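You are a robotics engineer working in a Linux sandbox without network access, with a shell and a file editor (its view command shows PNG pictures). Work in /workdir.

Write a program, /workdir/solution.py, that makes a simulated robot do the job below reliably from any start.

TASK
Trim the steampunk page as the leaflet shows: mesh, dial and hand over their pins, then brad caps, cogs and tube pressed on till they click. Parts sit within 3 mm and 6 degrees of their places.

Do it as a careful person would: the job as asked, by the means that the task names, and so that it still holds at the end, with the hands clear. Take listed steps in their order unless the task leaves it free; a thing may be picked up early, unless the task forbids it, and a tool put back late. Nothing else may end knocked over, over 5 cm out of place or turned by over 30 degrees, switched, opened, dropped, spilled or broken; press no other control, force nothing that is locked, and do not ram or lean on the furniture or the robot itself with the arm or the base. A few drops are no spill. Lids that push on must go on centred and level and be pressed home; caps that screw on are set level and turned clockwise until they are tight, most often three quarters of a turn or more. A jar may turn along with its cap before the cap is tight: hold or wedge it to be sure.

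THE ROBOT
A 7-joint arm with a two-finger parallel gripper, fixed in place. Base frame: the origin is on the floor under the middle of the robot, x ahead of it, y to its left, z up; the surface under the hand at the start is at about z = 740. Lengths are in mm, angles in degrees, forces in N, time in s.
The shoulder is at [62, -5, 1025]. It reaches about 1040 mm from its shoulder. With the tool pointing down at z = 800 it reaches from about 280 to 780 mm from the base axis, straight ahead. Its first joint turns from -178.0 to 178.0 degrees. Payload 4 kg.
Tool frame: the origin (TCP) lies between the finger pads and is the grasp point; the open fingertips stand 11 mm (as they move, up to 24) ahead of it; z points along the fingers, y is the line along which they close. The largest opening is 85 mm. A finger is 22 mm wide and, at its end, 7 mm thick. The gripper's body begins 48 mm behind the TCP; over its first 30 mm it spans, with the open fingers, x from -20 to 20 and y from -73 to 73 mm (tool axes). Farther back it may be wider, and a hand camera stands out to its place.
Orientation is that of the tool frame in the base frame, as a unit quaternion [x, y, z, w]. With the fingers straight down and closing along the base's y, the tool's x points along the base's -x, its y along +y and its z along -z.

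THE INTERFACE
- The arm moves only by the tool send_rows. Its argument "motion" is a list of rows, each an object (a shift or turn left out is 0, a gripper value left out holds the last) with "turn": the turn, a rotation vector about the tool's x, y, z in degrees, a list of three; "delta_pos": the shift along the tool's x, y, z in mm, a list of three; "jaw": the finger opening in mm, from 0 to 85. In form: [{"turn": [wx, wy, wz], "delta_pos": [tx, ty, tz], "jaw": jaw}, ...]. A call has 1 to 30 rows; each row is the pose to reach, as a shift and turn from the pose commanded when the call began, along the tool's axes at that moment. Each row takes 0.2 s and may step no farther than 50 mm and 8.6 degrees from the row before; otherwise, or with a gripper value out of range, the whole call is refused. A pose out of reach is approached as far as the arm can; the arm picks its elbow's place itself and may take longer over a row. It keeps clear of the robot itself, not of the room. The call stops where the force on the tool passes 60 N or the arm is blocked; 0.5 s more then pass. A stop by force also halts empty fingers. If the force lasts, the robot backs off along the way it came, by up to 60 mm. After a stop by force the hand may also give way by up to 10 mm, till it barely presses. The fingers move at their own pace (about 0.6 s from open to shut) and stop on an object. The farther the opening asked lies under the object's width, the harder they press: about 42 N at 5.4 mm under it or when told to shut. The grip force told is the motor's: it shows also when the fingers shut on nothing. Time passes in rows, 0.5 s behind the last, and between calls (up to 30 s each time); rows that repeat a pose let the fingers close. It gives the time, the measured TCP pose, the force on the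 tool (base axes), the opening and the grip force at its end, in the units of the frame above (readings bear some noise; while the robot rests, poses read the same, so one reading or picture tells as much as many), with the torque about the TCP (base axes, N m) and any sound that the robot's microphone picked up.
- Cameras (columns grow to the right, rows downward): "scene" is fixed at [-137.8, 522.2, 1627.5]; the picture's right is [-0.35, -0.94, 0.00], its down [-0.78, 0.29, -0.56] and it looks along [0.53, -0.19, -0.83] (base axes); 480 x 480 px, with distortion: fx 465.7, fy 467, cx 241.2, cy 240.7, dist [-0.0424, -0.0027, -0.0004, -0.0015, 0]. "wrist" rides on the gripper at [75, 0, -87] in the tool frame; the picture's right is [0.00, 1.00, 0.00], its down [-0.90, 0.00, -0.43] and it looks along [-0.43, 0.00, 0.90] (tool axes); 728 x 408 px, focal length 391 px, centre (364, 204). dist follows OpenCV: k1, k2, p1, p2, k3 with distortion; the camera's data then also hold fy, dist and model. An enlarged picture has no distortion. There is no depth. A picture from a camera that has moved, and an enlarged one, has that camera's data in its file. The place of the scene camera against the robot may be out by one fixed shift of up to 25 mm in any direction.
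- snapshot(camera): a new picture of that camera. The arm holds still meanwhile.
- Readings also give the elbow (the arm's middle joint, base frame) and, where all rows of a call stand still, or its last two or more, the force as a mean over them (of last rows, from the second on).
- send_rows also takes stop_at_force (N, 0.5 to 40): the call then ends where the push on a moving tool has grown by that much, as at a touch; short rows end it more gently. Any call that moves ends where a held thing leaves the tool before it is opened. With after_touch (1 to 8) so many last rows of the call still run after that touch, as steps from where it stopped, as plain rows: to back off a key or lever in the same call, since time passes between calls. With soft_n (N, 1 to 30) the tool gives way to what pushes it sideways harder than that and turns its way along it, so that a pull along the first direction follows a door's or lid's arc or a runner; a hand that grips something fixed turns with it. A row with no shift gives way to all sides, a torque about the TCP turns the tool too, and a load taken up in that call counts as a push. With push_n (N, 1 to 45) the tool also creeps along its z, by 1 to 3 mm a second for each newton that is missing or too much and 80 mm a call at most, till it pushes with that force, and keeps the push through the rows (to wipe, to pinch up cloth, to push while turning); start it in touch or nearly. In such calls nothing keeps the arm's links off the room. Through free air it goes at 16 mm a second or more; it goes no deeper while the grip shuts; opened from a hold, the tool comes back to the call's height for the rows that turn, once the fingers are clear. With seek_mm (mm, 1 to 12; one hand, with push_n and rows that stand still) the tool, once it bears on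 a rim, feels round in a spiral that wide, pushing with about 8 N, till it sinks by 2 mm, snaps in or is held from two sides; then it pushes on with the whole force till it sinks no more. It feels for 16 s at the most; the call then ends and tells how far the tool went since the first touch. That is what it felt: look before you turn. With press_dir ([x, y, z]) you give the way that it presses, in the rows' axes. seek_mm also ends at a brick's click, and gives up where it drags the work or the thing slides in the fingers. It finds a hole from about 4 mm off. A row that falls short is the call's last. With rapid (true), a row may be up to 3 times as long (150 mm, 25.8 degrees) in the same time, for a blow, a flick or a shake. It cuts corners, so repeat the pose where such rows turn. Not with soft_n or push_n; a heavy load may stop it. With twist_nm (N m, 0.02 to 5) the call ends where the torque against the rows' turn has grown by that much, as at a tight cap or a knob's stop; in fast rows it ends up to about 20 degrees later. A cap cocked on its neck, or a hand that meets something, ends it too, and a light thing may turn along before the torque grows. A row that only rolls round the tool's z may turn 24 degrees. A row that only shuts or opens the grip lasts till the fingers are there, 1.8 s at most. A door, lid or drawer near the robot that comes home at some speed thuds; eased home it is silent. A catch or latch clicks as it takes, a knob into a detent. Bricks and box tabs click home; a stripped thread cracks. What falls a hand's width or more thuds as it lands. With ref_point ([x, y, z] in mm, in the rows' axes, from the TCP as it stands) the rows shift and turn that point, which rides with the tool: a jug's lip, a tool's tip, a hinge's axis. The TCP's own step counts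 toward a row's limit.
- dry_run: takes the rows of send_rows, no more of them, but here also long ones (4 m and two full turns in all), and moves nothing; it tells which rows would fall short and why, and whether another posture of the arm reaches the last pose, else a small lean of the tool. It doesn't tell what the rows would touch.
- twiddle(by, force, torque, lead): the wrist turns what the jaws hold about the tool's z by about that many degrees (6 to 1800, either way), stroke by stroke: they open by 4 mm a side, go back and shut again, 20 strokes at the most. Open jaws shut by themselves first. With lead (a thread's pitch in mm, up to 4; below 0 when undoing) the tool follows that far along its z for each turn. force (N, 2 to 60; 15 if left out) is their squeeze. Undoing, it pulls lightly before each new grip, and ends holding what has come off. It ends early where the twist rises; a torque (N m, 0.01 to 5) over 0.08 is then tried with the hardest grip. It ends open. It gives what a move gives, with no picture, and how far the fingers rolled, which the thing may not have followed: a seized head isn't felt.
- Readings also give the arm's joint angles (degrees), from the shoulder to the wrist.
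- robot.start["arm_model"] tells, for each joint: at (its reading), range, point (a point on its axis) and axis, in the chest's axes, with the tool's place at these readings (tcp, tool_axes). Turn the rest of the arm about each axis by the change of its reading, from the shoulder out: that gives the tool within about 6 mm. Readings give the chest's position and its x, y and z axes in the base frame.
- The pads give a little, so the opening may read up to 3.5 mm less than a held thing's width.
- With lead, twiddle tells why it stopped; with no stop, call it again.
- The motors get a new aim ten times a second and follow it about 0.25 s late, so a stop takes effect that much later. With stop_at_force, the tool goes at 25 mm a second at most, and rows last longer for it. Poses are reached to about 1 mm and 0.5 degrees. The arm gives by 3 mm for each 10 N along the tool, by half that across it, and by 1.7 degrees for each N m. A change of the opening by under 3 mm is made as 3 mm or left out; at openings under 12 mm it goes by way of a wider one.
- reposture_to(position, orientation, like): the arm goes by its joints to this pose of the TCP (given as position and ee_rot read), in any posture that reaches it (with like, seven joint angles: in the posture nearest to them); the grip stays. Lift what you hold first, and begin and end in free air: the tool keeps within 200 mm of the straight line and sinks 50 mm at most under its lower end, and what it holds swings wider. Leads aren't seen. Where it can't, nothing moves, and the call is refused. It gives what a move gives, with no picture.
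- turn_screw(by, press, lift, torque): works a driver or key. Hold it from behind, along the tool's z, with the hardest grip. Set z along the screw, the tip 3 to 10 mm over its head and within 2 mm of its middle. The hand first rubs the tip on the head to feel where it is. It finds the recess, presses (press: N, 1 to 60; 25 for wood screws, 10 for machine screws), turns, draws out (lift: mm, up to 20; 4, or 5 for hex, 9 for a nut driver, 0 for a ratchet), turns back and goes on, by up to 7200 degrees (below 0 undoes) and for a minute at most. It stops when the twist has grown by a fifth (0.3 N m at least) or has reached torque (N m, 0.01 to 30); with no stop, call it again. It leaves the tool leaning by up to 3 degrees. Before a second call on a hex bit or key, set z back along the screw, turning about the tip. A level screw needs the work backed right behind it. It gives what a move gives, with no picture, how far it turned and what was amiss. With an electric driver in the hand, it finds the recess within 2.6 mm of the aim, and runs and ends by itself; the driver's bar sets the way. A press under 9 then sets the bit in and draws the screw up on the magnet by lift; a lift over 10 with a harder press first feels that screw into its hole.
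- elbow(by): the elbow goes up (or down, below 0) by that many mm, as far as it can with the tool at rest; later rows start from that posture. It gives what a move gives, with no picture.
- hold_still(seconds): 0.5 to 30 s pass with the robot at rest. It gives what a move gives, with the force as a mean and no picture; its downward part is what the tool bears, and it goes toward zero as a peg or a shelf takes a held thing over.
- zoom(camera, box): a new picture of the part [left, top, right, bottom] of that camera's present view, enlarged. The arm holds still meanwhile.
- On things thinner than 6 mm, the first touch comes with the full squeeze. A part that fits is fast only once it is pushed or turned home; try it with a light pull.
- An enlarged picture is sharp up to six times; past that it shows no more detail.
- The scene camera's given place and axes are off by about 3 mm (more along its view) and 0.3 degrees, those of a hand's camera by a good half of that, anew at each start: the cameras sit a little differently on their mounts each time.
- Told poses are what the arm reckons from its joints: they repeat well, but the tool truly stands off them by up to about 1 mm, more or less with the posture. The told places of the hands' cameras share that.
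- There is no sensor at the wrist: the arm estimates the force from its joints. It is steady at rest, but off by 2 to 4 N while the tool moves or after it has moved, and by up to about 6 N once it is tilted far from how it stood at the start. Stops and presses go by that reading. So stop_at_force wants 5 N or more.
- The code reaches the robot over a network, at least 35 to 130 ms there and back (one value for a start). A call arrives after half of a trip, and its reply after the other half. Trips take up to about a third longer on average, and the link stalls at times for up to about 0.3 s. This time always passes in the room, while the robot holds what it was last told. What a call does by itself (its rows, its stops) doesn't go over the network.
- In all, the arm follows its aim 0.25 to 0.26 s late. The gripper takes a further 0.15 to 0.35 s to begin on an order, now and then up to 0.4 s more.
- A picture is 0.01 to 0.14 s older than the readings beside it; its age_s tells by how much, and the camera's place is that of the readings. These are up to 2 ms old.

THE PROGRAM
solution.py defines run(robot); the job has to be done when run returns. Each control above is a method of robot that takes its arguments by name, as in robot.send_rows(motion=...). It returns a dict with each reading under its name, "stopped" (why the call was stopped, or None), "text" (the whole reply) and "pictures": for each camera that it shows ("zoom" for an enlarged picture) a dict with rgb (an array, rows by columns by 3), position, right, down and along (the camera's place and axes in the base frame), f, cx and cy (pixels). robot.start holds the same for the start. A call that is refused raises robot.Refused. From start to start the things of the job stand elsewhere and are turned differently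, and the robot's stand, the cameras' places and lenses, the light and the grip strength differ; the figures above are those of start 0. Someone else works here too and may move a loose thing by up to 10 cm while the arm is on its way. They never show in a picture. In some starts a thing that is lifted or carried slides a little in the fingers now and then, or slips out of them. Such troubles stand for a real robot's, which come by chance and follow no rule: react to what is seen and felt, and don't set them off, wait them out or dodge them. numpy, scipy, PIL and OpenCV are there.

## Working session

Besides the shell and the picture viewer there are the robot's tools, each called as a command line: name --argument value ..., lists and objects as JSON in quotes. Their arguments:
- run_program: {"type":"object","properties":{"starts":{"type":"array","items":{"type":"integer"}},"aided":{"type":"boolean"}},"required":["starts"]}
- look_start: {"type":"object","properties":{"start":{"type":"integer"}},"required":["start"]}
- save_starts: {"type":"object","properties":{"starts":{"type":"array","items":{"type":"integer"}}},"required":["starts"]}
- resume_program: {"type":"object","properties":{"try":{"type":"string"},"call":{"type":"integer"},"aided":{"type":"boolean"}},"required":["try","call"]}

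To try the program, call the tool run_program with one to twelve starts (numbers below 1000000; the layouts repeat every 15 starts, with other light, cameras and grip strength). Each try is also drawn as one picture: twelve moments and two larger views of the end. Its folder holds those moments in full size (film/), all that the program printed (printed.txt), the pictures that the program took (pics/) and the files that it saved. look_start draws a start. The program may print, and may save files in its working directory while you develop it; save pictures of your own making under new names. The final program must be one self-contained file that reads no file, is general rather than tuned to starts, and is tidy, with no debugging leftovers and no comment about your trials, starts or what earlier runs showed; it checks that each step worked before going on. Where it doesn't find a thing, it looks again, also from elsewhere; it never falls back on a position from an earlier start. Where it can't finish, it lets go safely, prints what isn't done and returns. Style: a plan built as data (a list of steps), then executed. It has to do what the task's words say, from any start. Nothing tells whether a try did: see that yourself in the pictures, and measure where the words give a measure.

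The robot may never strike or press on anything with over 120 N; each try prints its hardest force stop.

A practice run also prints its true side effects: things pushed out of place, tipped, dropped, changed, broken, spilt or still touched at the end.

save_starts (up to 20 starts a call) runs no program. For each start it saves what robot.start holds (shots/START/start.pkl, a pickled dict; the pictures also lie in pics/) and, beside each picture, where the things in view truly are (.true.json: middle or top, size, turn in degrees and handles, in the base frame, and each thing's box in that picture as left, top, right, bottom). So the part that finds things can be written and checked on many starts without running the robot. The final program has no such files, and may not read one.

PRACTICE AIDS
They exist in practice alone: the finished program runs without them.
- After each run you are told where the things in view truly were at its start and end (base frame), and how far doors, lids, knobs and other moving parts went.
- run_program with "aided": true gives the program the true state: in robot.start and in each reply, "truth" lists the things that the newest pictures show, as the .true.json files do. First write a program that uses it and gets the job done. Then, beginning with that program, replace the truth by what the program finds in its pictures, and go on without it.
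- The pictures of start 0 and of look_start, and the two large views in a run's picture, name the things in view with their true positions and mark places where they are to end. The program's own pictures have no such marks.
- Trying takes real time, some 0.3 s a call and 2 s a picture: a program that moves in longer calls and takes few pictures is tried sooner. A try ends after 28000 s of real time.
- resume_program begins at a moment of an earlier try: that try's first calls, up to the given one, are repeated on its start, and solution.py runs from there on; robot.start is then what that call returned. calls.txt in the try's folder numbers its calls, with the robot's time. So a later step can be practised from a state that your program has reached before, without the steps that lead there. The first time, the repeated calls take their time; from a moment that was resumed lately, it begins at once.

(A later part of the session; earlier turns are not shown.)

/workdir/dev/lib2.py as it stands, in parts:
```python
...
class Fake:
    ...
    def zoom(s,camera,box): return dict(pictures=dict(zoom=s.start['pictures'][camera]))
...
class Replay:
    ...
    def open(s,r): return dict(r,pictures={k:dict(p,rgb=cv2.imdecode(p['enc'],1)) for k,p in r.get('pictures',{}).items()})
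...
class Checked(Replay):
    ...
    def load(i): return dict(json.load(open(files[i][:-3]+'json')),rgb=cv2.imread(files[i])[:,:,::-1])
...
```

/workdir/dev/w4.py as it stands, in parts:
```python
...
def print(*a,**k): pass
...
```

run_program --starts '[171,172,173,174,175,176,177,178,179,180,181,182]' --aided false

```text
start 171: the program ran to its end; ended at 733 s after 407 calls; force stops 0; side effects: none; picture: runs/060_start171/film.png
truly, at the start (base frame, mm): stiffened mesh patch middle [272.0, 682.0, 758.0], turned -45.0 degrees; pocket watch dial middle [519.0, 479.0, 753.0], turned -148.0 degrees; red watch hand middle [610.0, 440.0, 753.0], turned 49.0 degrees; silver brad cap middle [475.0, 218.0, 755.0], turned 174.0 degrees; silver brad cap middle [405.0, 415.0, 755.0], turned 93.0 degrees; silver brad cap middle [438.0, 325.0, 755.0], turned -148.0 degrees; large page cog middle [166.0, 556.0, 756.0], turned -171.0 degrees; middle page cog middle [103.0, 687.0, 756.0], turned -108.0 degrees; small page cog middle [124.0, 755.0, 752.0], turned 138.0 degrees; teal glitter tube middle [202.0, 789.0, 756.0], turned -132.0 degrees; mesh-printed board page middle [343.0, 520.0, 763.0], turned -45.0 degrees; page project board middle [343.0, 520.0, 748.0], turned -45.0 degrees
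truly, at the end (base frame, mm): stiffened mesh patch middle [333.0, 580.0, 754.0], turned -45.0 degrees; pocket watch dial middle [421.0, 541.0, 757.0], turned -45.0 degrees; red watch hand middle [424.0, 533.0, 765.0], turned -14.0 degrees; silver brad cap middle [307.0, 555.0, 761.0], turned 127.0 degrees; silver brad cap middle [358.0, 606.0, 761.0], turned 163.0 degrees; silver brad cap middle [415.0, 536.0, 775.0], turned 159.0 degrees; large page cog middle [329.0, 435.0, 762.0], turned -165.0 degrees; middle page cog middle [329.0, 483.0, 762.0], turned -45.0 degrees; small page cog middle [363.0, 477.0, 762.0], turned -165.0 degrees; teal glitter tube middle [248.0, 490.0, 764.0], turned -45.0 degrees; mesh-printed board page middle [343.0, 520.0, 763.0], turned -45.0 degrees; page project board middle [343.0, 520.0, 748.0], turned -45.0 degrees; page leaflet middle [588.0, 694.0, 873.0], turned -37.0 degrees
The page is trimmed.

start 172: the program ran to its end; ended at 728 s after 408 calls; force stops 0; side effects: none; picture: runs/060_start172/film.png
truly, at the start (base frame, mm): stiffened mesh patch middle [237.0, 576.0, 758.0], turned -45.0 degrees; pocket watch dial middle [612.0, 268.0, 751.0], turned -128.0 degrees; red watch hand middle [570.0, 355.0, 753.0], turned 101.0 degrees; silver brad cap middle [387.0, 164.0, 755.0], turned -107.0 degrees; silver brad cap middle [403.0, 212.0, 755.0], turned 11.0 degrees; silver brad cap middle [354.0, 273.0, 755.0], turned 137.0 degrees; large page cog middle [60.0, 448.0, 755.0], turned 162.0 degrees; middle page cog middle [31.0, 563.0, 756.0], turned 9.0 degrees; small page cog middle [143.0, 601.0, 756.0], turned -9.0 degrees; teal glitter tube middle [138.0, 705.0, 747.0], turned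 -126.0 degrees; mesh-printed board page middle [308.0, 414.0, 763.0], turned -45.0 degrees; page project board middle [308.0, 414.0, 748.0], turned -45.0 degrees
truly, at the end (base frame, mm): stiffened mesh patch middle [297.0, 474.0, 754.0], turned -45.0 degrees; pocket watch dial middle [385.0, 435.0, 757.0], turned -45.0 degrees; red watch hand middle [388.0, 427.0, 765.0], turned -13.0 degrees; silver brad cap middle [322.0, 500.0, 761.0], turned -137.0 degrees; silver brad cap middle [380.0, 430.0, 775.0], turned 87.0 degrees; silver brad cap middle [272.0, 449.0, 761.0], turned 176.0 degrees; large page cog middle [294.0, 329.0, 762.0], turned 135.0 degrees; middle page cog middle [294.0, 377.0, 762.0], turned -45.0 degrees; small page cog middle [328.0, 371.0, 762.0], turned -164.0 degrees; teal glitter tube middle [213.0, 384.0, 764.0], turned 135.0 degrees; mesh-printed board page middle [308.0, 414.0, 763.0], turned -45.0 degrees; page project board middle [308.0, 414.0, 748.0], turned -45.0 degrees; page leaflet middle [497.0, 673.0, 873.0], turned -51.0 degrees
The page is trimmed.

start 173: the program ran to its end; ended at 820 s after 458 calls; force stops 0; side effects: none; picture: runs/060_start173/film.png
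truly, at the start (base frame, mm): stiffened mesh patch middle [308.0, 576.0, 758.0], turned -45.0 degrees; pocket watch dial middle [543.0, 345.0, 753.0], turned -45.0 degrees; red watch hand middle [632.0, 315.0, 753.0], turned 104.0 degrees; silver brad cap middle [426.0, 246.0, 755.0], turned -68.0 degrees; silver brad cap middle [535.0, 116.0, 746.0], turned 142.0 degrees; silver brad cap middle [345.0, 225.0, 746.0], turned -162.0 degrees; large page cog middle [109.0, 455.0, 753.0], turned 156.0 degrees; middle page cog middle [191.0, 436.0, 756.0], turned -160.0 degrees; small page cog middle [158.0, 648.0, 752.0], turned -143.0 degrees; teal glitter tube middle [274.0, 731.0, 754.0], turned -126.0 degrees; mesh-printed board page middle [378.0, 414.0, 763.0], turned -45.0 degrees; page project board middle [378.0, 414.0, 748.0], turned -45.0 degrees
truly, at the end (base frame, mm): stiffened mesh patch middle [368.0, 474.0, 754.0], turned -45.0 degrees; pocket watch dial middle [456.0, 435.0, 757.0], turned -45.0 degrees; red watch hand middle [459.0, 427.0, 765.0], turned -14.0 degrees; silver brad cap middle [393.0, 499.0, 761.0], turned -112.0 degrees; silver brad cap middle [451.0, 429.0, 775.0], turned 93.0 degrees; silver brad cap middle [342.0, 448.0, 761.0], turned 139.0 degrees; large page cog middle [364.0, 329.0, 762.0], turned 75.0 degrees; middle page cog middle [364.0, 376.0, 762.0], turned -45.0 degrees; small page cog middle [398.0, 370.0, 762.0], turned -85.0 degrees; teal glitter tube middle [284.0, 384.0, 764.0], turned -45.0 degrees; mesh-printed board page middle [378.0, 414.0, 763.0], turned -45.0 degrees; page project board middle [378.0, 414.0, 748.0], turned -45.0 degrees; page leaflet middle [643.0, 583.0, 873.0], turned -50.0 degrees
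The page is trimmed.

start 174: the program ran to its end; ended at 861 s after 482 calls; force stops 0; side effects: none; picture: runs/060_start174/film.png
truly, at the start (base frame, mm): stiffened mesh patch middle [237.0, 647.0, 758.0], turned -45.0 degrees; pocket watch dial middle [526.0, 441.0, 753.0], turned 153.0 degrees; red watch hand middle [489.0, 376.0, 753.0], turned -43.0 degrees; silver brad cap middle [187.0, 373.0, 746.0], turned 23.0 degrees; silver brad cap middle [480.0, 299.0, 755.0], turned 127.0 degrees; silver brad cap middle [433.0, 319.0, 755.0], turned 180.0 degrees; large page cog middle [37.0, 576.0, 756.0], turned -136.0 degrees; middle page cog middle [11.0, 653.0, 747.0], turned 143.0 degrees; small page cog middle [114.0, 465.0, 754.0], turned 72.0 degrees; teal glitter tube middle [235.0, 829.0, 747.0], turned 177.0 degrees
truly, at the end (base frame, mm): stiffened mesh patch middle [298.0, 545.0, 754.0], turned -45.0 degrees; pocket watch dial middle [386.0, 506.0, 757.0], turned -45.0 degrees; red watch hand middle [389.0, 498.0, 765.0], turned -12.0 degrees; silver brad cap middle [323.0, 570.0, 761.0], turned -95.0 degrees; silver brad cap middle [380.0, 500.0, 775.0], turned 27.0 degrees; silver brad cap middle [272.0, 519.0, 761.0], turned 121.0 degrees; large page cog middle [294.0, 400.0, 762.0], turned -165.0 degrees; middle page cog middle [294.0, 447.0, 762.0], turned -45.0 degrees; small page cog middle [328.0, 441.0, 762.0], turned 34.0 degrees; teal glitter tube middle [213.0, 455.0, 764.0], turned 135.0 degrees; mesh-printed board page middle [308.0, 485.0, 763.0], turned -45.0 degrees; page project board middle [308.0, 484.0, 748.0], turned -45.0 degrees; page leaflet middle [433.0, 798.0, 873.0], turned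 -46.0 degrees
The page is trimmed.

start 175: the program ran to its end; ended at 721 s after 412 calls; force stops 0; side effects: none; picture: runs/060_start175/film.png
truly, at the start (base frame, mm): stiffened mesh patch middle [525.0, 340.0, 758.0], turned -90.0 degrees; pocket watch dial middle [609.0, -12.0, 752.0], turned -14.0 degrees; red watch hand middle [575.0, -110.0, 753.0], turned -114.0 degrees; silver brad cap middle [334.0, -57.0, 755.0], turned -107.0 degrees; silver brad cap middle [435.0, 30.0, 755.0], turned -115.0 degrees; silver brad cap middle [395.0, 29.0, 755.0], turned -4.0 degrees; large page cog middle [431.0, 460.0, 756.0], turned 2.0 degrees; middle page cog middle [359.0, 477.0, 756.0], turned -54.0 degrees; small page cog middle [362.0, 389.0, 756.0], turned -179.0 degrees; teal glitter tube middle [561.0, 462.0, 756.0], turned -19.0 degrees; mesh-printed board page middle [460.0, 175.0, 763.0], turned -90.0 degrees; page project board middle [460.0, 175.0, 748.0], turned -90.0 degrees
truly, at the end (base frame, mm): stiffened mesh patch middle [495.0, 226.0, 754.0], turned -90.0 degrees; pocket watch dial middle [530.0, 136.0, 757.0], turned -90.0 degrees; red watch hand middle [527.0, 128.0, 765.0], turned -58.0 degrees; silver brad cap middle [459.0, 225.0, 761.0], turned -94.0 degrees; silver brad cap middle [522.0, 135.0, 775.0], turned -165.0 degrees; silver brad cap middle [531.0, 225.0, 761.0], turned -86.0 degrees; large page cog middle [390.0, 126.0, 762.0], turned -30.0 degrees; middle page cog middle [424.0, 159.0, 762.0], turned -90.0 degrees; small page cog middle [444.0, 131.0, 762.0], turned -10.0 degrees; teal glitter tube middle [372.0, 222.0, 764.0], turned 89.0 degrees; mesh-printed board page middle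 [460.0, 175.0, 763.0], turned -90.0 degrees; page project board middle [460.0, 175.0, 748.0], turned -90.0 degrees; page leaflet middle [804.0, 188.0, 873.0], turned -84.0 degrees
The page is trimmed.

start 176: the program ran to its end; ended at 1230 s after 670 calls; force stops 0; side effects: none; picture: runs/060_start176/film.png
truly, at the start (base frame, mm): stiffened mesh patch middle [525.0, 240.0, 758.0], turned -90.0 degrees; pocket watch dial middle [573.0, -217.0, 753.0], turned 157.0 degrees; red watch hand middle [619.0, 90.0, 745.0], turned -67.0 degrees; silver brad cap middle [477.0, -41.0, 755.0], turned 100.0 degrees; silver brad cap middle [284.0, -50.0, 747.0], turned 75.0 degrees; silver brad cap middle [300.0, 32.0, 746.0], turned 57.0 degrees; large page cog middle [434.0, 398.0, 753.0], turned -9.0 degrees; middle page cog middle [368.0, 357.0, 756.0], turned 87.0 degrees; small page cog middle [303.0, 343.0, 752.0], turned 104.0 degrees; teal glitter tube middle [603.0, 359.0, 756.0], turned 53.0 degrees
truly, at the end (base frame, mm): stiffened mesh patch middle [495.0, 125.0, 754.0], turned -90.0 degrees; pocket watch dial middle [530.0, 35.0, 757.0], turned -90.0 degrees; red watch hand middle [527.0, 28.0, 765.0], turned -58.0 degrees; silver brad cap middle [522.0, 35.0, 775.0], turned 24.0 degrees; silver brad cap middle [459.0, 125.0, 761.0], turned 19.0 degrees; silver brad cap middle [531.0, 125.0, 761.0], turned 95.0 degrees; large page cog middle [390.0, 25.0, 762.0], turned 150.0 degrees; middle page cog middle [424.0, 58.0, 762.0], turned -91.0 degrees; small page cog middle [444.0, 30.0, 762.0], turned 150.0 degrees; teal glitter tube middle [372.0, 121.0, 764.0], turned 90.0 degrees; mesh-printed board page middle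 [460.0, 75.0, 763.0], turned -90.0 degrees; page project board middle [460.0, 75.0, 748.0], turned -90.0 degrees; page leaflet middle [787.0, 75.0, 873.0], turned -80.0 degrees
The page is trimmed.

start 177: the program ran to its end; ended at 839 s after 467 calls; force stops 0; side effects: none; picture: runs/060_start177/film.png
truly, at the start (base frame, mm): stiffened mesh patch middle [272.0, 541.0, 758.0], turned -45.0 degrees; pocket watch dial middle [644.0, 283.0, 753.0], turned 113.0 degrees; red watch hand middle [435.0, 508.0, 749.0], turned 24.0 degrees; silver brad cap middle [384.0, 237.0, 755.0], turned -25.0 degrees; silver brad cap middle [344.0, 201.0, 755.0], turned 133.0 degrees; silver brad cap middle [446.0, 100.0, 755.0], turned -31.0 degrees; large page cog middle [111.0, 378.0, 752.0], turned -46.0 degrees; middle page cog middle [146.0, 563.0, 756.0], turned 122.0 degrees; small page cog middle [91.0, 459.0, 756.0], turned 34.0 degrees; teal glitter tube middle [179.0, 676.0, 752.0], turned -27.0 degrees; mesh-printed board page middle [343.0, 378.0, 763.0], turned -45.0 degrees; page project board middle [343.0, 378.0, 748.0], turned -45.0 degrees
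truly, at the end (base frame, mm): stiffened mesh patch middle [333.0, 438.0, 754.0], turned -45.0 degrees; pocket watch dial middle [420.0, 399.0, 757.0], turned -45.0 degrees; red watch hand middle [423.0, 391.0, 765.0], turned -15.0 degrees; silver brad cap middle [358.0, 464.0, 761.0], turned -157.0 degrees; silver brad cap middle [415.0, 394.0, 775.0], turned -102.0 degrees; silver brad cap middle [307.0, 413.0, 761.0], turned 99.0 degrees; large page cog middle [329.0, 293.0, 762.0], turned -105.0 degrees; middle page cog middle [329.0, 341.0, 762.0], turned -45.0 degrees; small page cog middle [363.0, 335.0, 762.0], turned -85.0 degrees; teal glitter tube middle [248.0, 348.0, 764.0], turned 135.0 degrees; mesh-printed board page middle [343.0, 378.0, 763.0], turned -45.0 degrees; page project board middle [343.0, 378.0, 748.0], turned -45.0 degrees; page leaflet middle [641.0, 545.0, 873.0], turned -44.0 degrees
The page is trimmed.

start 178: the program ran to its end; ended at 704 s after 413 calls; force stops 0; side effects: none; picture: runs/060_start178/film.png
truly, at the start (base frame, mm): stiffened mesh patch middle [237.0, 718.0, 758.0], turned -45.0 degrees; pocket watch dial middle [509.0, 454.0, 753.0], turned 36.0 degrees; red watch hand middle [604.0, 473.0, 744.0], turned -57.0 degrees; silver brad cap middle [402.0, 296.0, 755.0], turned -166.0 degrees; silver brad cap middle [407.0, 465.0, 755.0], turned -155.0 degrees; silver brad cap middle [192.0, 438.0, 746.0], turned 146.0 degrees; large page cog middle [90.0, 557.0, 754.0], turned 62.0 degrees; middle page cog middle [134.0, 663.0, 756.0], turned 81.0 degrees; small page cog middle [149.0, 598.0, 756.0], turned -67.0 degrees; teal glitter tube middle [107.0, 824.0, 747.0], turned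 62.0 degrees; mesh-printed board page middle [308.0, 555.0, 763.0], turned -45.0 degrees; page project board middle [308.0, 555.0, 748.0], turned -45.0 degrees
truly, at the end (base frame, mm): stiffened mesh patch middle [297.0, 616.0, 754.0], turned -45.0 degrees; pocket watch dial middle [385.0, 576.0, 757.0], turned -45.0 degrees; red watch hand middle [388.0, 569.0, 765.0], turned -18.0 degrees; silver brad cap middle [272.0, 590.0, 761.0], turned -118.0 degrees; silver brad cap middle [380.0, 571.0, 775.0], turned 135.0 degrees; silver brad cap middle [322.0, 641.0, 761.0], turned 55.0 degrees; large page cog middle [293.0, 471.0, 762.0], turned 15.0 degrees; middle page cog middle [293.0, 518.0, 762.0], turned -45.0 degrees; small page cog middle [327.0, 512.0, 762.0], turned 157.0 degrees; teal glitter tube middle [213.0, 526.0, 764.0], turned -45.0 degrees; mesh-printed board page middle [308.0, 556.0, 763.0], turned -45.0 degrees; page project board middle [308.0, 555.0, 748.0], turned -45.0 degrees; page leaflet middle [592.0, 733.0, 873.0], turned -38.0 degrees
The page is trimmed.

start 179: the program ran to its end; ended at 828 s after 456 calls; force stops 0; side effects: none; picture: runs/060_start179/film.png
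truly, at the start (base frame, mm): stiffened mesh patch middle [272.0, 612.0, 758.0], turned -45.0 degrees; pocket watch dial middle [551.0, 396.0, 753.0], turned -50.0 degrees; red watch hand middle [521.0, 454.0, 753.0], turned -36.0 degrees; silver brad cap middle [376.0, 221.0, 755.0], turned 126.0 degrees; silver brad cap middle [354.0, 250.0, 755.0], turned 58.0 degrees; silver brad cap middle [284.0, 279.0, 746.0], turned 98.0 degrees; large page cog middle [168.0, 462.0, 756.0], turned 40.0 degrees; middle page cog middle [18.0, 544.0, 752.0], turned -131.0 degrees; small page cog middle [83.0, 654.0, 747.0], turned 41.0 degrees; teal glitter tube middle [184.0, 759.0, 752.0], turned 160.0 degrees
truly, at the end (base frame, mm): stiffened mesh patch middle [333.0, 509.0, 754.0], turned -45.0 degrees; pocket watch dial middle [420.0, 469.0, 757.0], turned -45.0 degrees; red watch hand middle [423.0, 463.0, 765.0], turned -15.0 degrees; silver brad cap middle [307.0, 484.0, 761.0], turned 58.0 degrees; silver brad cap middle [415.0, 465.0, 775.0], turned -20.0 degrees; silver brad cap middle [358.0, 535.0, 761.0], turned 3.0 degrees; large page cog middle [329.0, 364.0, 762.0], turned 15.0 degrees; middle page cog middle [329.0, 412.0, 762.0], turned -45.0 degrees; small page cog middle [363.0, 406.0, 762.0], turned -86.0 degrees; teal glitter tube middle [248.0, 420.0, 764.0], turned -45.0 degrees; mesh-printed board page middle [343.0, 449.0, 763.0], turned -45.0 degrees; page project board middle [343.0, 449.0, 748.0], turned -45.0 degrees; page leaflet middle [499.0, 752.0, 873.0], turned -62.0 degrees
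The page is trimmed.

start 180: the program ran to its end; ended at 722 s after 419 calls; force stops 0; side effects: none; picture: runs/060_start180/film.png
truly, at the start (base frame, mm): stiffened mesh patch middle [308.0, 576.0, 758.0], turned -45.0 degrees; pocket watch dial middle [688.0, 269.0, 750.0], turned -66.0 degrees; red watch hand middle [594.0, 278.0, 753.0], turned 61.0 degrees; silver brad cap middle [289.0, 280.0, 746.0], turned -18.0 degrees; silver brad cap middle [377.0, 234.0, 755.0], turned -11.0 degrees; silver brad cap middle [544.0, 173.0, 755.0], turned -108.0 degrees; large page cog middle [237.0, 491.0, 756.0], turned 62.0 degrees; middle page cog middle [182.0, 639.0, 756.0], turned 32.0 degrees; small page cog middle [153.0, 475.0, 756.0], turned 42.0 degrees; teal glitter tube middle [269.0, 714.0, 756.0], turned 140.0 degrees; mesh-printed board page middle [378.0, 414.0, 763.0], turned -45.0 degrees; page project board middle [378.0, 414.0, 748.0], turned -45.0 degrees
truly, at the end (base frame, mm): stiffened mesh patch middle [368.0, 474.0, 754.0], turned -45.0 degrees; pocket watch dial middle [456.0, 435.0, 757.0], turned -45.0 degrees; red watch hand middle [460.0, 427.0, 765.0], turned -17.0 degrees; silver brad cap middle [342.0, 449.0, 761.0], turned -82.0 degrees; silver brad cap middle [451.0, 430.0, 775.0], turned -88.0 degrees; silver brad cap middle [393.0, 500.0, 761.0], turned -161.0 degrees; large page cog middle [364.0, 329.0, 762.0], turned 15.0 degrees; middle page cog middle [364.0, 377.0, 762.0], turned -44.0 degrees; small page cog middle [398.0, 371.0, 762.0], turned -85.0 degrees; teal glitter tube middle [284.0, 384.0, 764.0], turned 135.0 degrees; mesh-printed board page middle [379.0, 414.0, 763.0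], turned -45.0 degrees; page project board middle [378.0, 414.0, 748.0], turned -45.0 degrees; page leaflet middle [621.0, 597.0, 873.0], turned -53.0 degrees
truly, parts that move: teal mailer front wall turns from 90 (shut) to 0 (open) degrees: 0 at the start, 0 to 0 on the way, 0 at the end
The page is trimmed.

start 181: the program ran to its end; ended at 716 s after 406 calls; force stops 0; side effects: none; picture: runs/060_start181/film.png
truly, at the start (base frame, mm): stiffened mesh patch middle [272.0, 682.0, 758.0], turned -45.0 degrees; pocket watch dial middle [548.0, 509.0, 753.0], turned 146.0 degrees; red watch hand middle [598.0, 428.0, 753.0], turned 91.0 degrees; silver brad cap middle [168.0, 516.0, 755.0], turned 55.0 degrees; silver brad cap middle [447.0, 287.0, 755.0], turned -113.0 degrees; silver brad cap middle [482.0, 225.0, 755.0], turned -132.0 degrees; large page cog middle [377.0, 320.0, 756.0], turned -92.0 degrees; middle page cog middle [132.0, 581.0, 756.0], turned 102.0 degrees; small page cog middle [251.0, 393.0, 752.0], turned -142.0 degrees; teal glitter tube middle [209.0, 741.0, 756.0], turned -137.0 degrees; mesh-printed board page middle [343.0, 520.0, 763.0], turned -45.0 degrees; page project board middle [343.0, 520.0, 748.0], turned -45.0 degrees
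truly, at the end (base frame, mm): stiffened mesh patch middle [332.0, 580.0, 754.0], turned -45.0 degrees; pocket watch dial middle [420.0, 541.0, 757.0], turned -45.0 degrees; red watch hand middle [424.0, 534.0, 765.0], turned -14.0 degrees; silver brad cap middle [358.0, 606.0, 761.0], turned 64.0 degrees; silver brad cap middle [307.0, 555.0, 761.0], turned -158.0 degrees; silver brad cap middle [415.0, 536.0, 775.0], turned 125.0 degrees; large page cog middle [329.0, 435.0, 762.0], turned -105.0 degrees; middle page cog middle [329.0, 483.0, 762.0], turned -45.0 degrees; small page cog middle [363.0, 477.0, 762.0], turned -165.0 degrees; teal glitter tube middle [248.0, 491.0, 764.0], turned -45.0 degrees; mesh-printed board page middle [343.0, 520.0, 763.0], turned -45.0 degrees; page project board middle [343.0, 520.0, 748.0], turned -45.0 degrees; page leaflet middle [547.0, 795.0, 873.0], turned -46.0 degrees
The page is trimmed.

start 182: the program ran to its end; ended at 739 s after 414 calls; force stops 0; side effects: none; picture: runs/060_start182/film.png
truly, at the start (base frame, mm): stiffened mesh patch middle [272.0, 612.0, 758.0], turned -45.0 degrees; pocket watch dial middle [551.0, 367.0, 753.0], turned 84.0 degrees; red watch hand middle [638.0, 353.0, 753.0], turned 33.0 degrees; silver brad cap middle [288.0, 271.0, 746.0], turned 141.0 degrees; silver brad cap middle [371.0, 297.0, 755.0], turned -173.0 degrees; silver brad cap middle [338.0, 253.0, 755.0], turned 146.0 degrees; large page cog middle [117.0, 526.0, 756.0], turned 95.0 degrees; middle page cog middle [27.0, 591.0, 752.0], turned -79.0 degrees; small page cog middle [212.0, 628.0, 756.0], turned 121.0 degrees; teal glitter tube middle [169.0, 801.0, 747.0], turned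 -143.0 degrees
truly, at the end (base frame, mm): stiffened mesh patch middle [332.0, 510.0, 754.0], turned -45.0 degrees; pocket watch dial middle [421.0, 470.0, 757.0], turned -45.0 degrees; red watch hand middle [424.0, 462.0, 765.0], turned -15.0 degrees; silver brad cap middle [307.0, 484.0, 761.0], turned 19.0 degrees; silver brad cap middle [415.0, 464.0, 775.0], turned 113.0 degrees; silver brad cap middle [358.0, 535.0, 761.0], turned 61.0 degrees; large page cog middle [329.0, 364.0, 762.0], turned 75.0 degrees; middle page cog middle [329.0, 412.0, 762.0], turned -46.0 degrees; small page cog middle [363.0, 406.0, 762.0], turned -45.0 degrees; teal glitter tube middle [248.0, 419.0, 764.0], turned -45.0 degrees; mesh-printed board page middle [343.0, 449.0, 763.0], turned -45.0 degrees; page project board middle [343.0, 449.0, 748.0], turned -45.0 degrees; page leaflet middle [569.0, 700.0, 873.0], turned -62.0 degrees
The page is trimmed.
```

```bash
cd /workdir; cmp solution.py final_v6.py && echo same; cmp solution.py runs/060_start171/solution.py && echo same_as_run; ls runs/060_start176 runs/060_start176/film; cat runs/060_start176/printed.txt; head -12 runs/060_start176/calls.txt | cut -c1-220; for s in $(seq 171 182); do echo -n "$s: "; grep -ci "left the\|slip\|thud\|leaves\|dropped" runs/060_start$s/calls.txt; done
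```

```text
same
same_as_run
runs/060_start176:
calls.txt
film
film.png
pics
printed.txt
solution.py

runs/060_start176/film:
00_0s.png
01_36s.png
02_81s.png
03_142s.png
04_208s.png
05_303s.png
06_381s.png
07_525s.png
08_732s.png
09_905s.png
10_1072s.png
11_1230s.png
The page is trimmed.
1 0.9 s snapshot
2 8.4 s reposture_to
3 8.4 s snapshot
4 15.7 s send_rows
5 19.7 s send_rows
6 19.7 s snapshot
7 23.0 s send_rows
8 23.0 s snapshot
9 26.3 s send_rows
10 26.3 s snapshot
11 28.9 s send_rows
12 29.0 s snapshot
171: 0
172: 0
173: 0
174: 0
175: 0
176: 0
177: 0
178: 0
179: 0
180: 0
181: 0
182: 0
```

```bash
cd /workdir; python - <<'EOF'
import cv2,glob,numpy as np
out=[]
for s in range(171,183):
    im=cv2.imread(f'runs/060_start{s}/film.png')
    import os
    f=sorted(glob.glob(f'runs/060_start{s}/pics/*.png'),key=lambda p:int(os.path.basename(p).split('_')[0]))[-1]
    im=cv2.resize(cv2.imread(f),(546,306),interpolation=cv2.INTER_AREA)
    out.append(cv2.putText(im,str(s),(5,25),0,.8,(255,255,255),2))
cv2.imwrite('/tmp/ends.png',np.vstack([np.hstack(out[i:i+3]) for i in range(0,12,3)]))
EOF
```

```text
(no output)
```

View /tmp/ends.png

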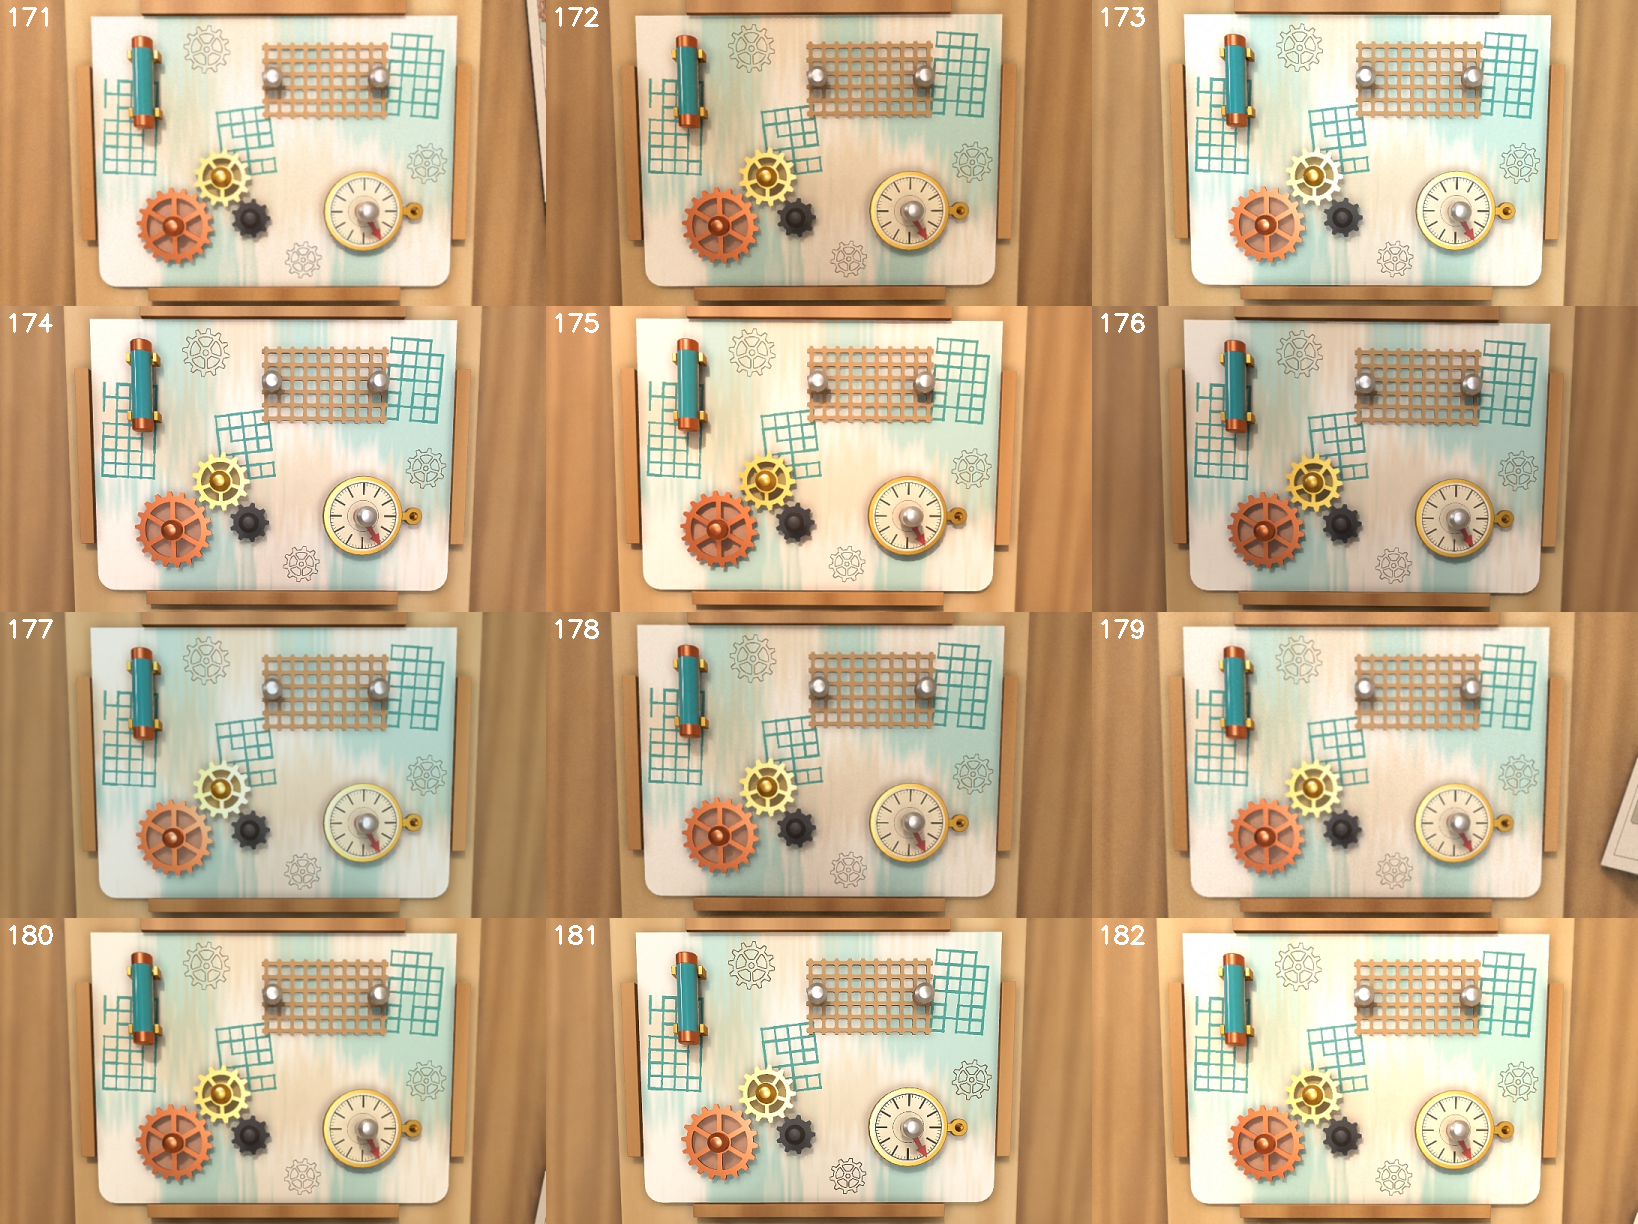

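```bash
cd /workdir; cat > dev/w25.py <<'EOF'
import numpy as np
# page(x,y,yaw); mesh, dial, hand (x,y,z,yaw); caps; large, middle, small, tube -- as told after the run
D={171:((343,520,-45),(333,580,754,-45),(421,541,757,-45),(424,533,765,-14),[(307,555,761),(358,606,761),(415,536,775)],(329,435,762,-165),(329,483,762,-45),(363,477,762,-165),(248,490,764,-45)),
172:((308,414,-45),(297,474,754,-45),(385,435,757,-45),(388,427,765,-13),[(322,500,761),(380,430,775),(272,449,761)],(294,329,762,135),(294,377,762,-45),(328,371,762,-164),(213,384,764,135)),
173:((378,414,-45),(368,474,754,-45),(456,435,757,-45),(459,427,765,-14),[(393,499,761),(451,429,775),(342,448,761)],(364,329,762,75),(364,376,762,-45),(398,370,762,-85),(284,384,764,-45)),
174:((308,484,-45),(298,545,754,-45),(386,506,757,-45),(389,498,765,-12),[(323,570,761),(380,500,775),(272,519,761)],(294,400,762,-165),(294,447,762,-45),(328,441,762,34),(213,455,764,135)),
175:((460,175,-90),(495,226,754,-90),(530,136,757,-90),(527,128,765,-58),[(459,225,761),(522,135,775),(531,225,761)],(390,126,762,-30),(424,159,762,-90),(444,131,762,-10),(372,222,764,89)),
176:((460,75,-90),(495,125,754,-90),(530,35,757,-90),(527,28,765,-58),[(522,35,775),(459,125,761),(531,125,761)],(390,25,762,150),(424,58,762,-91),(444,30,762,150),(372,121,764,90)),
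177:((343,378,-45),(333,438,754,-45),(420,399,757,-45),(423,391,765,-15),[(358,464,761),(415,394,775),(307,413,761)],(329,293,762,-105),(329,341,762,-45),(363,335,762,-85),(248,348,764,135)),
178:((308,555,-45),(297,616,754,-45),(385,576,757,-45),(388,569,765,-18),[(272,590,761),(380,571,775),(322,641,761)],(293,471,762,15),(293,518,762,-45),(327,512,762,157),(213,526,764,-45)),
179:((343,449,-45),(333,509,754,-45),(420,469,757,-45),(423,463,765,-15),[(307,484,761),(415,465,775),(358,535,761)],(329,364,762,15),(329,412,762,-45),(363,406,762,-86),(248,420,764,-45)),
180:((378,414,-45),(368,474,754,-45),(456,435,757,-45),(460,427,765,-17),[(342,449,761),(451,430,775),(393,500,761)],(364,329,762,15),(364,377,762,-44),(398,371,762,-85),(284,384,764,135)),
181:((343,520,-45),(332,580,754,-45),(420,541,757,-45),(424,534,765,-14),[(358,606,761),(307,555,761),(415,536,775)],(329,435,762,-105),(329,483,762,-45),(363,477,762,-165),(248,491,764,-45)),
182:((343,449,-45),(332,510,754,-45),(421,470,757,-45),(424,462,765,-15),[(307,484,761),(415,464,775),(358,535,761)],(329,364,762,75),(329,412,762,-46),(363,406,762,-45),(248,419,764,-45))}
P=[((-50,35,754),0,180),((40,69.2,757),0,360),((47.75,66.5,765),30,360),None,((50,-70,762),0,60),((16.4,-36.4,762),0,360),((44.7,-16.6,762),0,40),((-46,-88,764),0,180)]
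for s,(pg,*parts) in D.items():
    a=np.radians(pg[2]); R=np.array([[np.cos(a),-np.sin(a)],[np.sin(a),np.cos(a)]]); at=lambda p:np.r_[R@p[:2]+pg[:2],p[2]]
    mm,dg=[],[]
    for p,t in zip(P,parts):
        if p is None: mm+=[min(np.linalg.norm(at(c)-x) for x in t) for c in ((40,62,775),(-50,71,761),(-50,-1,761))]; continue
        mm.append(np.linalg.norm(at(p[0])-t[:3])); dg.append(abs((t[3]-pg[2]-p[1]+p[2]/2)%p[2]-p[2]/2))
    print(s,'worst %.1f mm %.0f deg'%(max(mm),max(dg)))
EOF
python dev/w25.py
python - <<'EOF'
import cv2,glob,os,numpy as np
for s in (173,174,176,177,179):
    fs=sorted(glob.glob(f'/workdir/runs/060_start{s}/pics/*zoom.png'),key=lambda p:int(os.path.basename(p).split('_')[0]))
    print(s,len(fs))
    out=[cv2.putText(cv2.resize(cv2.imread(f),(160,90),interpolation=cv2.INTER_AREA),os.path.basename(f).split('_')[0],(2,12),0,.42,(255,255,255),1) for f in fs]
    out+=[out[0]*0]*(-len(out)%12)
    cv2.imwrite(f'/tmp/sheet{s}.png',np.vstack([np.hstack(out[i:i+12]) for i in range(0,len(out),12)]))
EOF
```

```text
171 worst 0.9 mm 1 deg
172 worst 1.0 mm 2 deg
173 worst 1.0 mm 1 deg
174 worst 1.6 mm 3 deg
175 worst 1.3 mm 2 deg
176 worst 0.9 mm 2 deg
177 worst 0.8 mm 0 deg
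178 worst 1.2 mm 3 deg
179 worst 1.1 mm 1 deg
180 worst 1.2 mm 2 deg
181 worst 0.8 mm 1 deg
182 worst 1.0 mm 1 deg
173 121
174 127
176 179
177 117
179 117
```

View /tmp/sheet176.png

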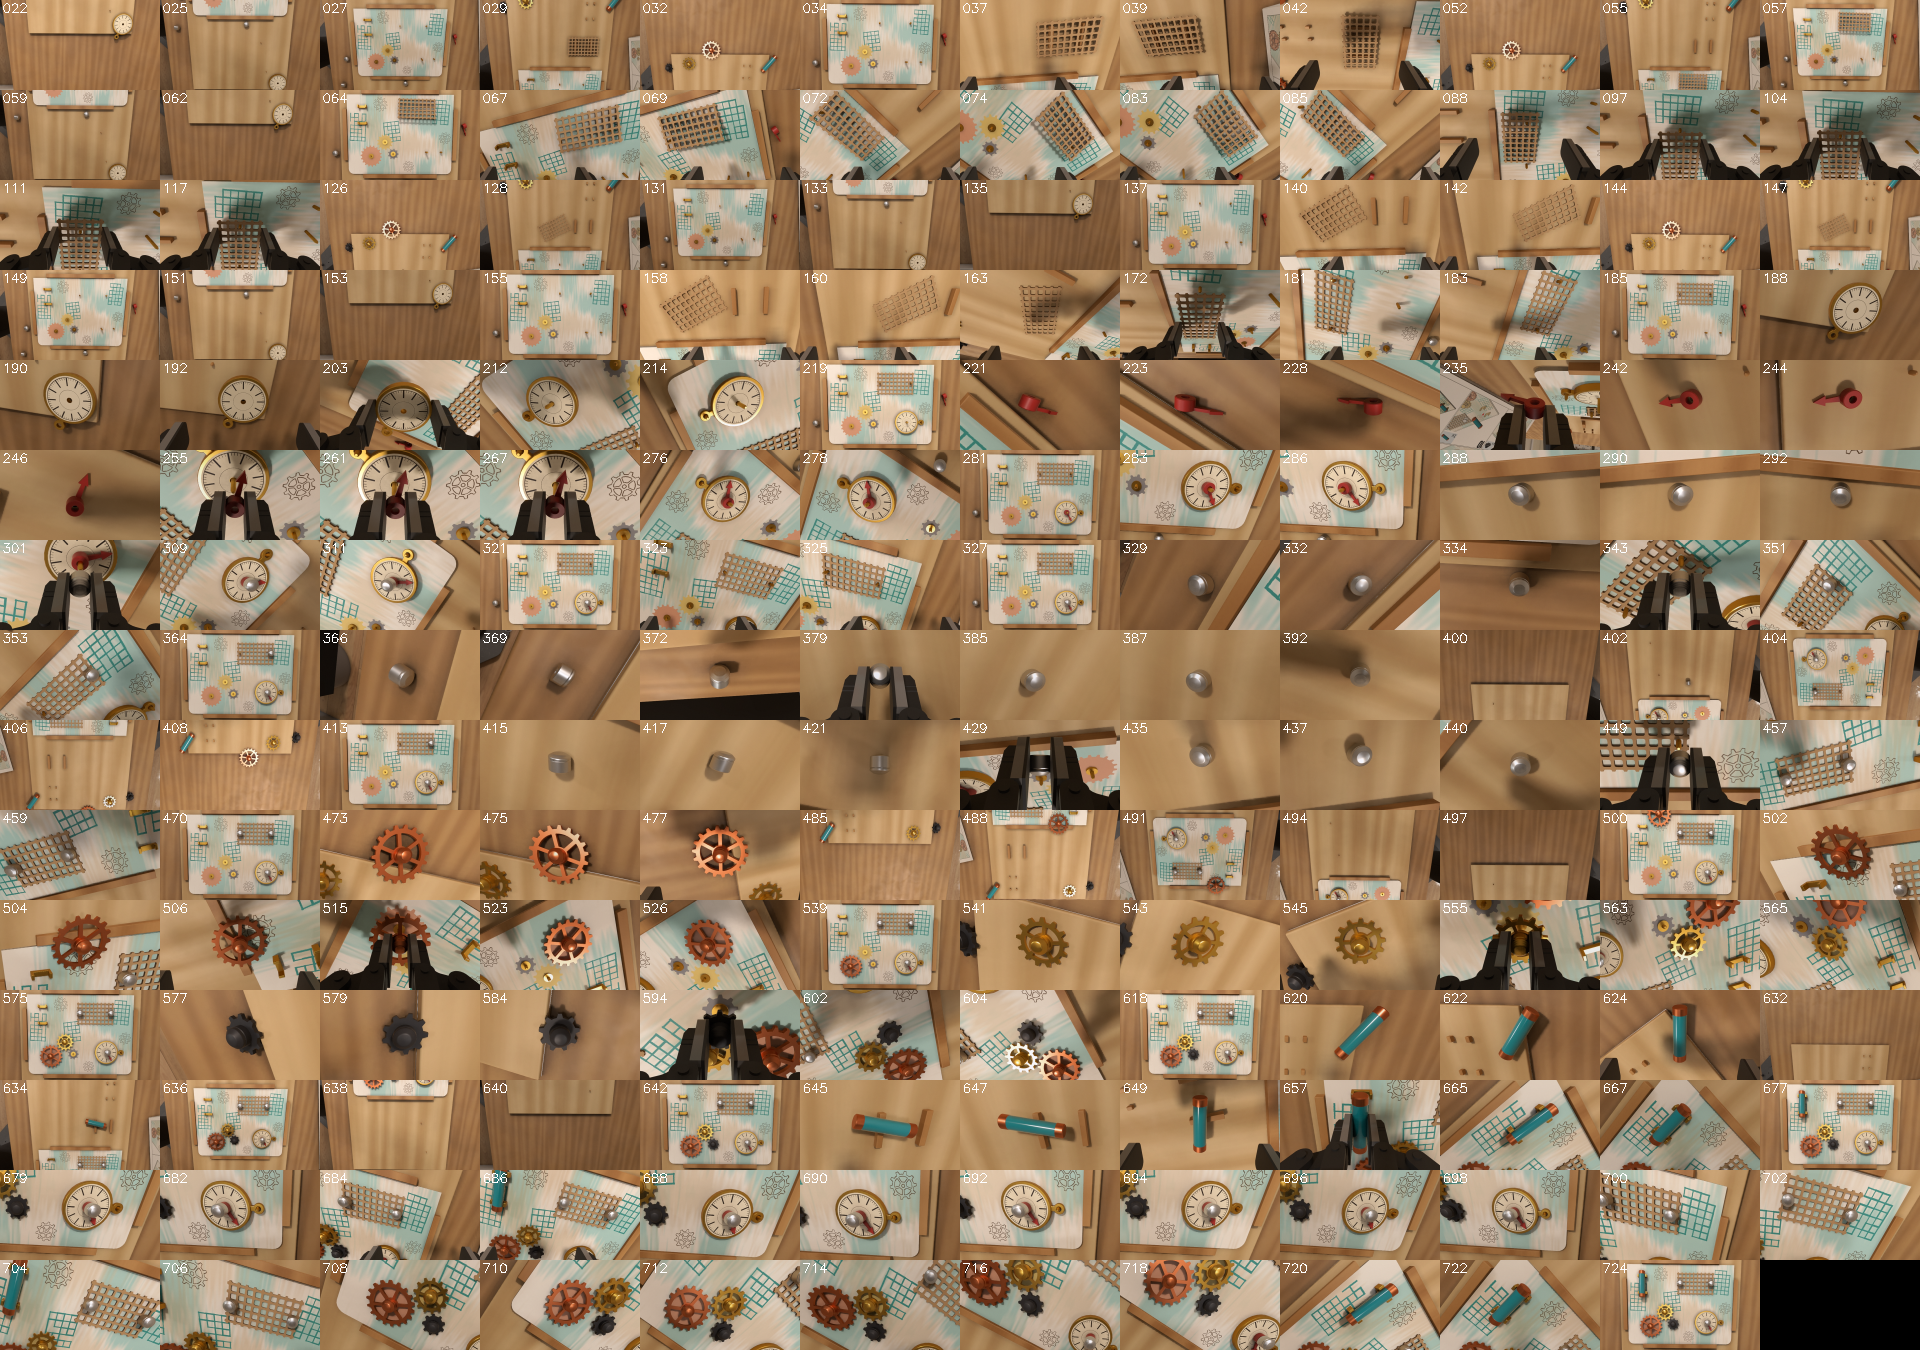

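```bash
cd /workdir; python - <<'EOF'
import glob,os,json,numpy as np
for s in range(171,183):
    fs=sorted(glob.glob(f'/workdir/runs/060_start{s}/pics/*zoom.json'),key=lambda p:int(os.path.basename(p).split('_')[0]))
    z=[json.load(open(f))['position'][2] for f in fs]; hi=''.join('H' if h>1020 else '.' for h in z)
    import re
    print(s,len(fs),'surveys',len(re.findall('H{5,}',hi)),hi)
EOF
```

```text
171 104 surveys 1 HHHHHH......H......H......H........H..H......H......H......H......H......H......H......................H
172 104 surveys 1 HHHHHH......H......H......H........H..H......H......H......H......H......H......H......................H
173 121 surveys 2 HHHHHH......H......H......H........H..H.......HHHHHH......H......H......H......H......H......H..........................H
174 127 surveys 3 HHHHHH......H...HHHHHH......H......H........H..H......H....HHHHHH......H......H......H......H........H........................H
175 104 surveys 1 HHHHHH......H......H......H........H..H......H......H......H......H......H......H......................H
176 179 surveys 7 HHHHHH...HHHHHH...........HHHHHH..HHHHHH......H......H............H........H..H......H.......HHHHHH..........H...HHHHHH......H......H......H...HHHHHH......H......................H
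177 117 surveys 2 HHHHHH......H......H......H........H..H......H...HHHHHH..........H......H......H......H......H......................H
178 104 surveys 1 HHHHHH......H......H......H........H..H......H......H......H......H......H......H......................H
179 117 surveys 2 HHHHHH......H...HHHHHH......H......H........H..H......H......H......H......H......H......H..........................H
180 104 surveys 1 HHHHHH......H......H......H........H..H......H......H......H......H......H......H......................H
181 104 surveys 1 HHHHHH......H......H......H........H..H......H......H......H......H......H......H......................H
182 104 surveys 1 HHHHHH......H......H......H........H..H......H......H......H......H......H......H......................H
```

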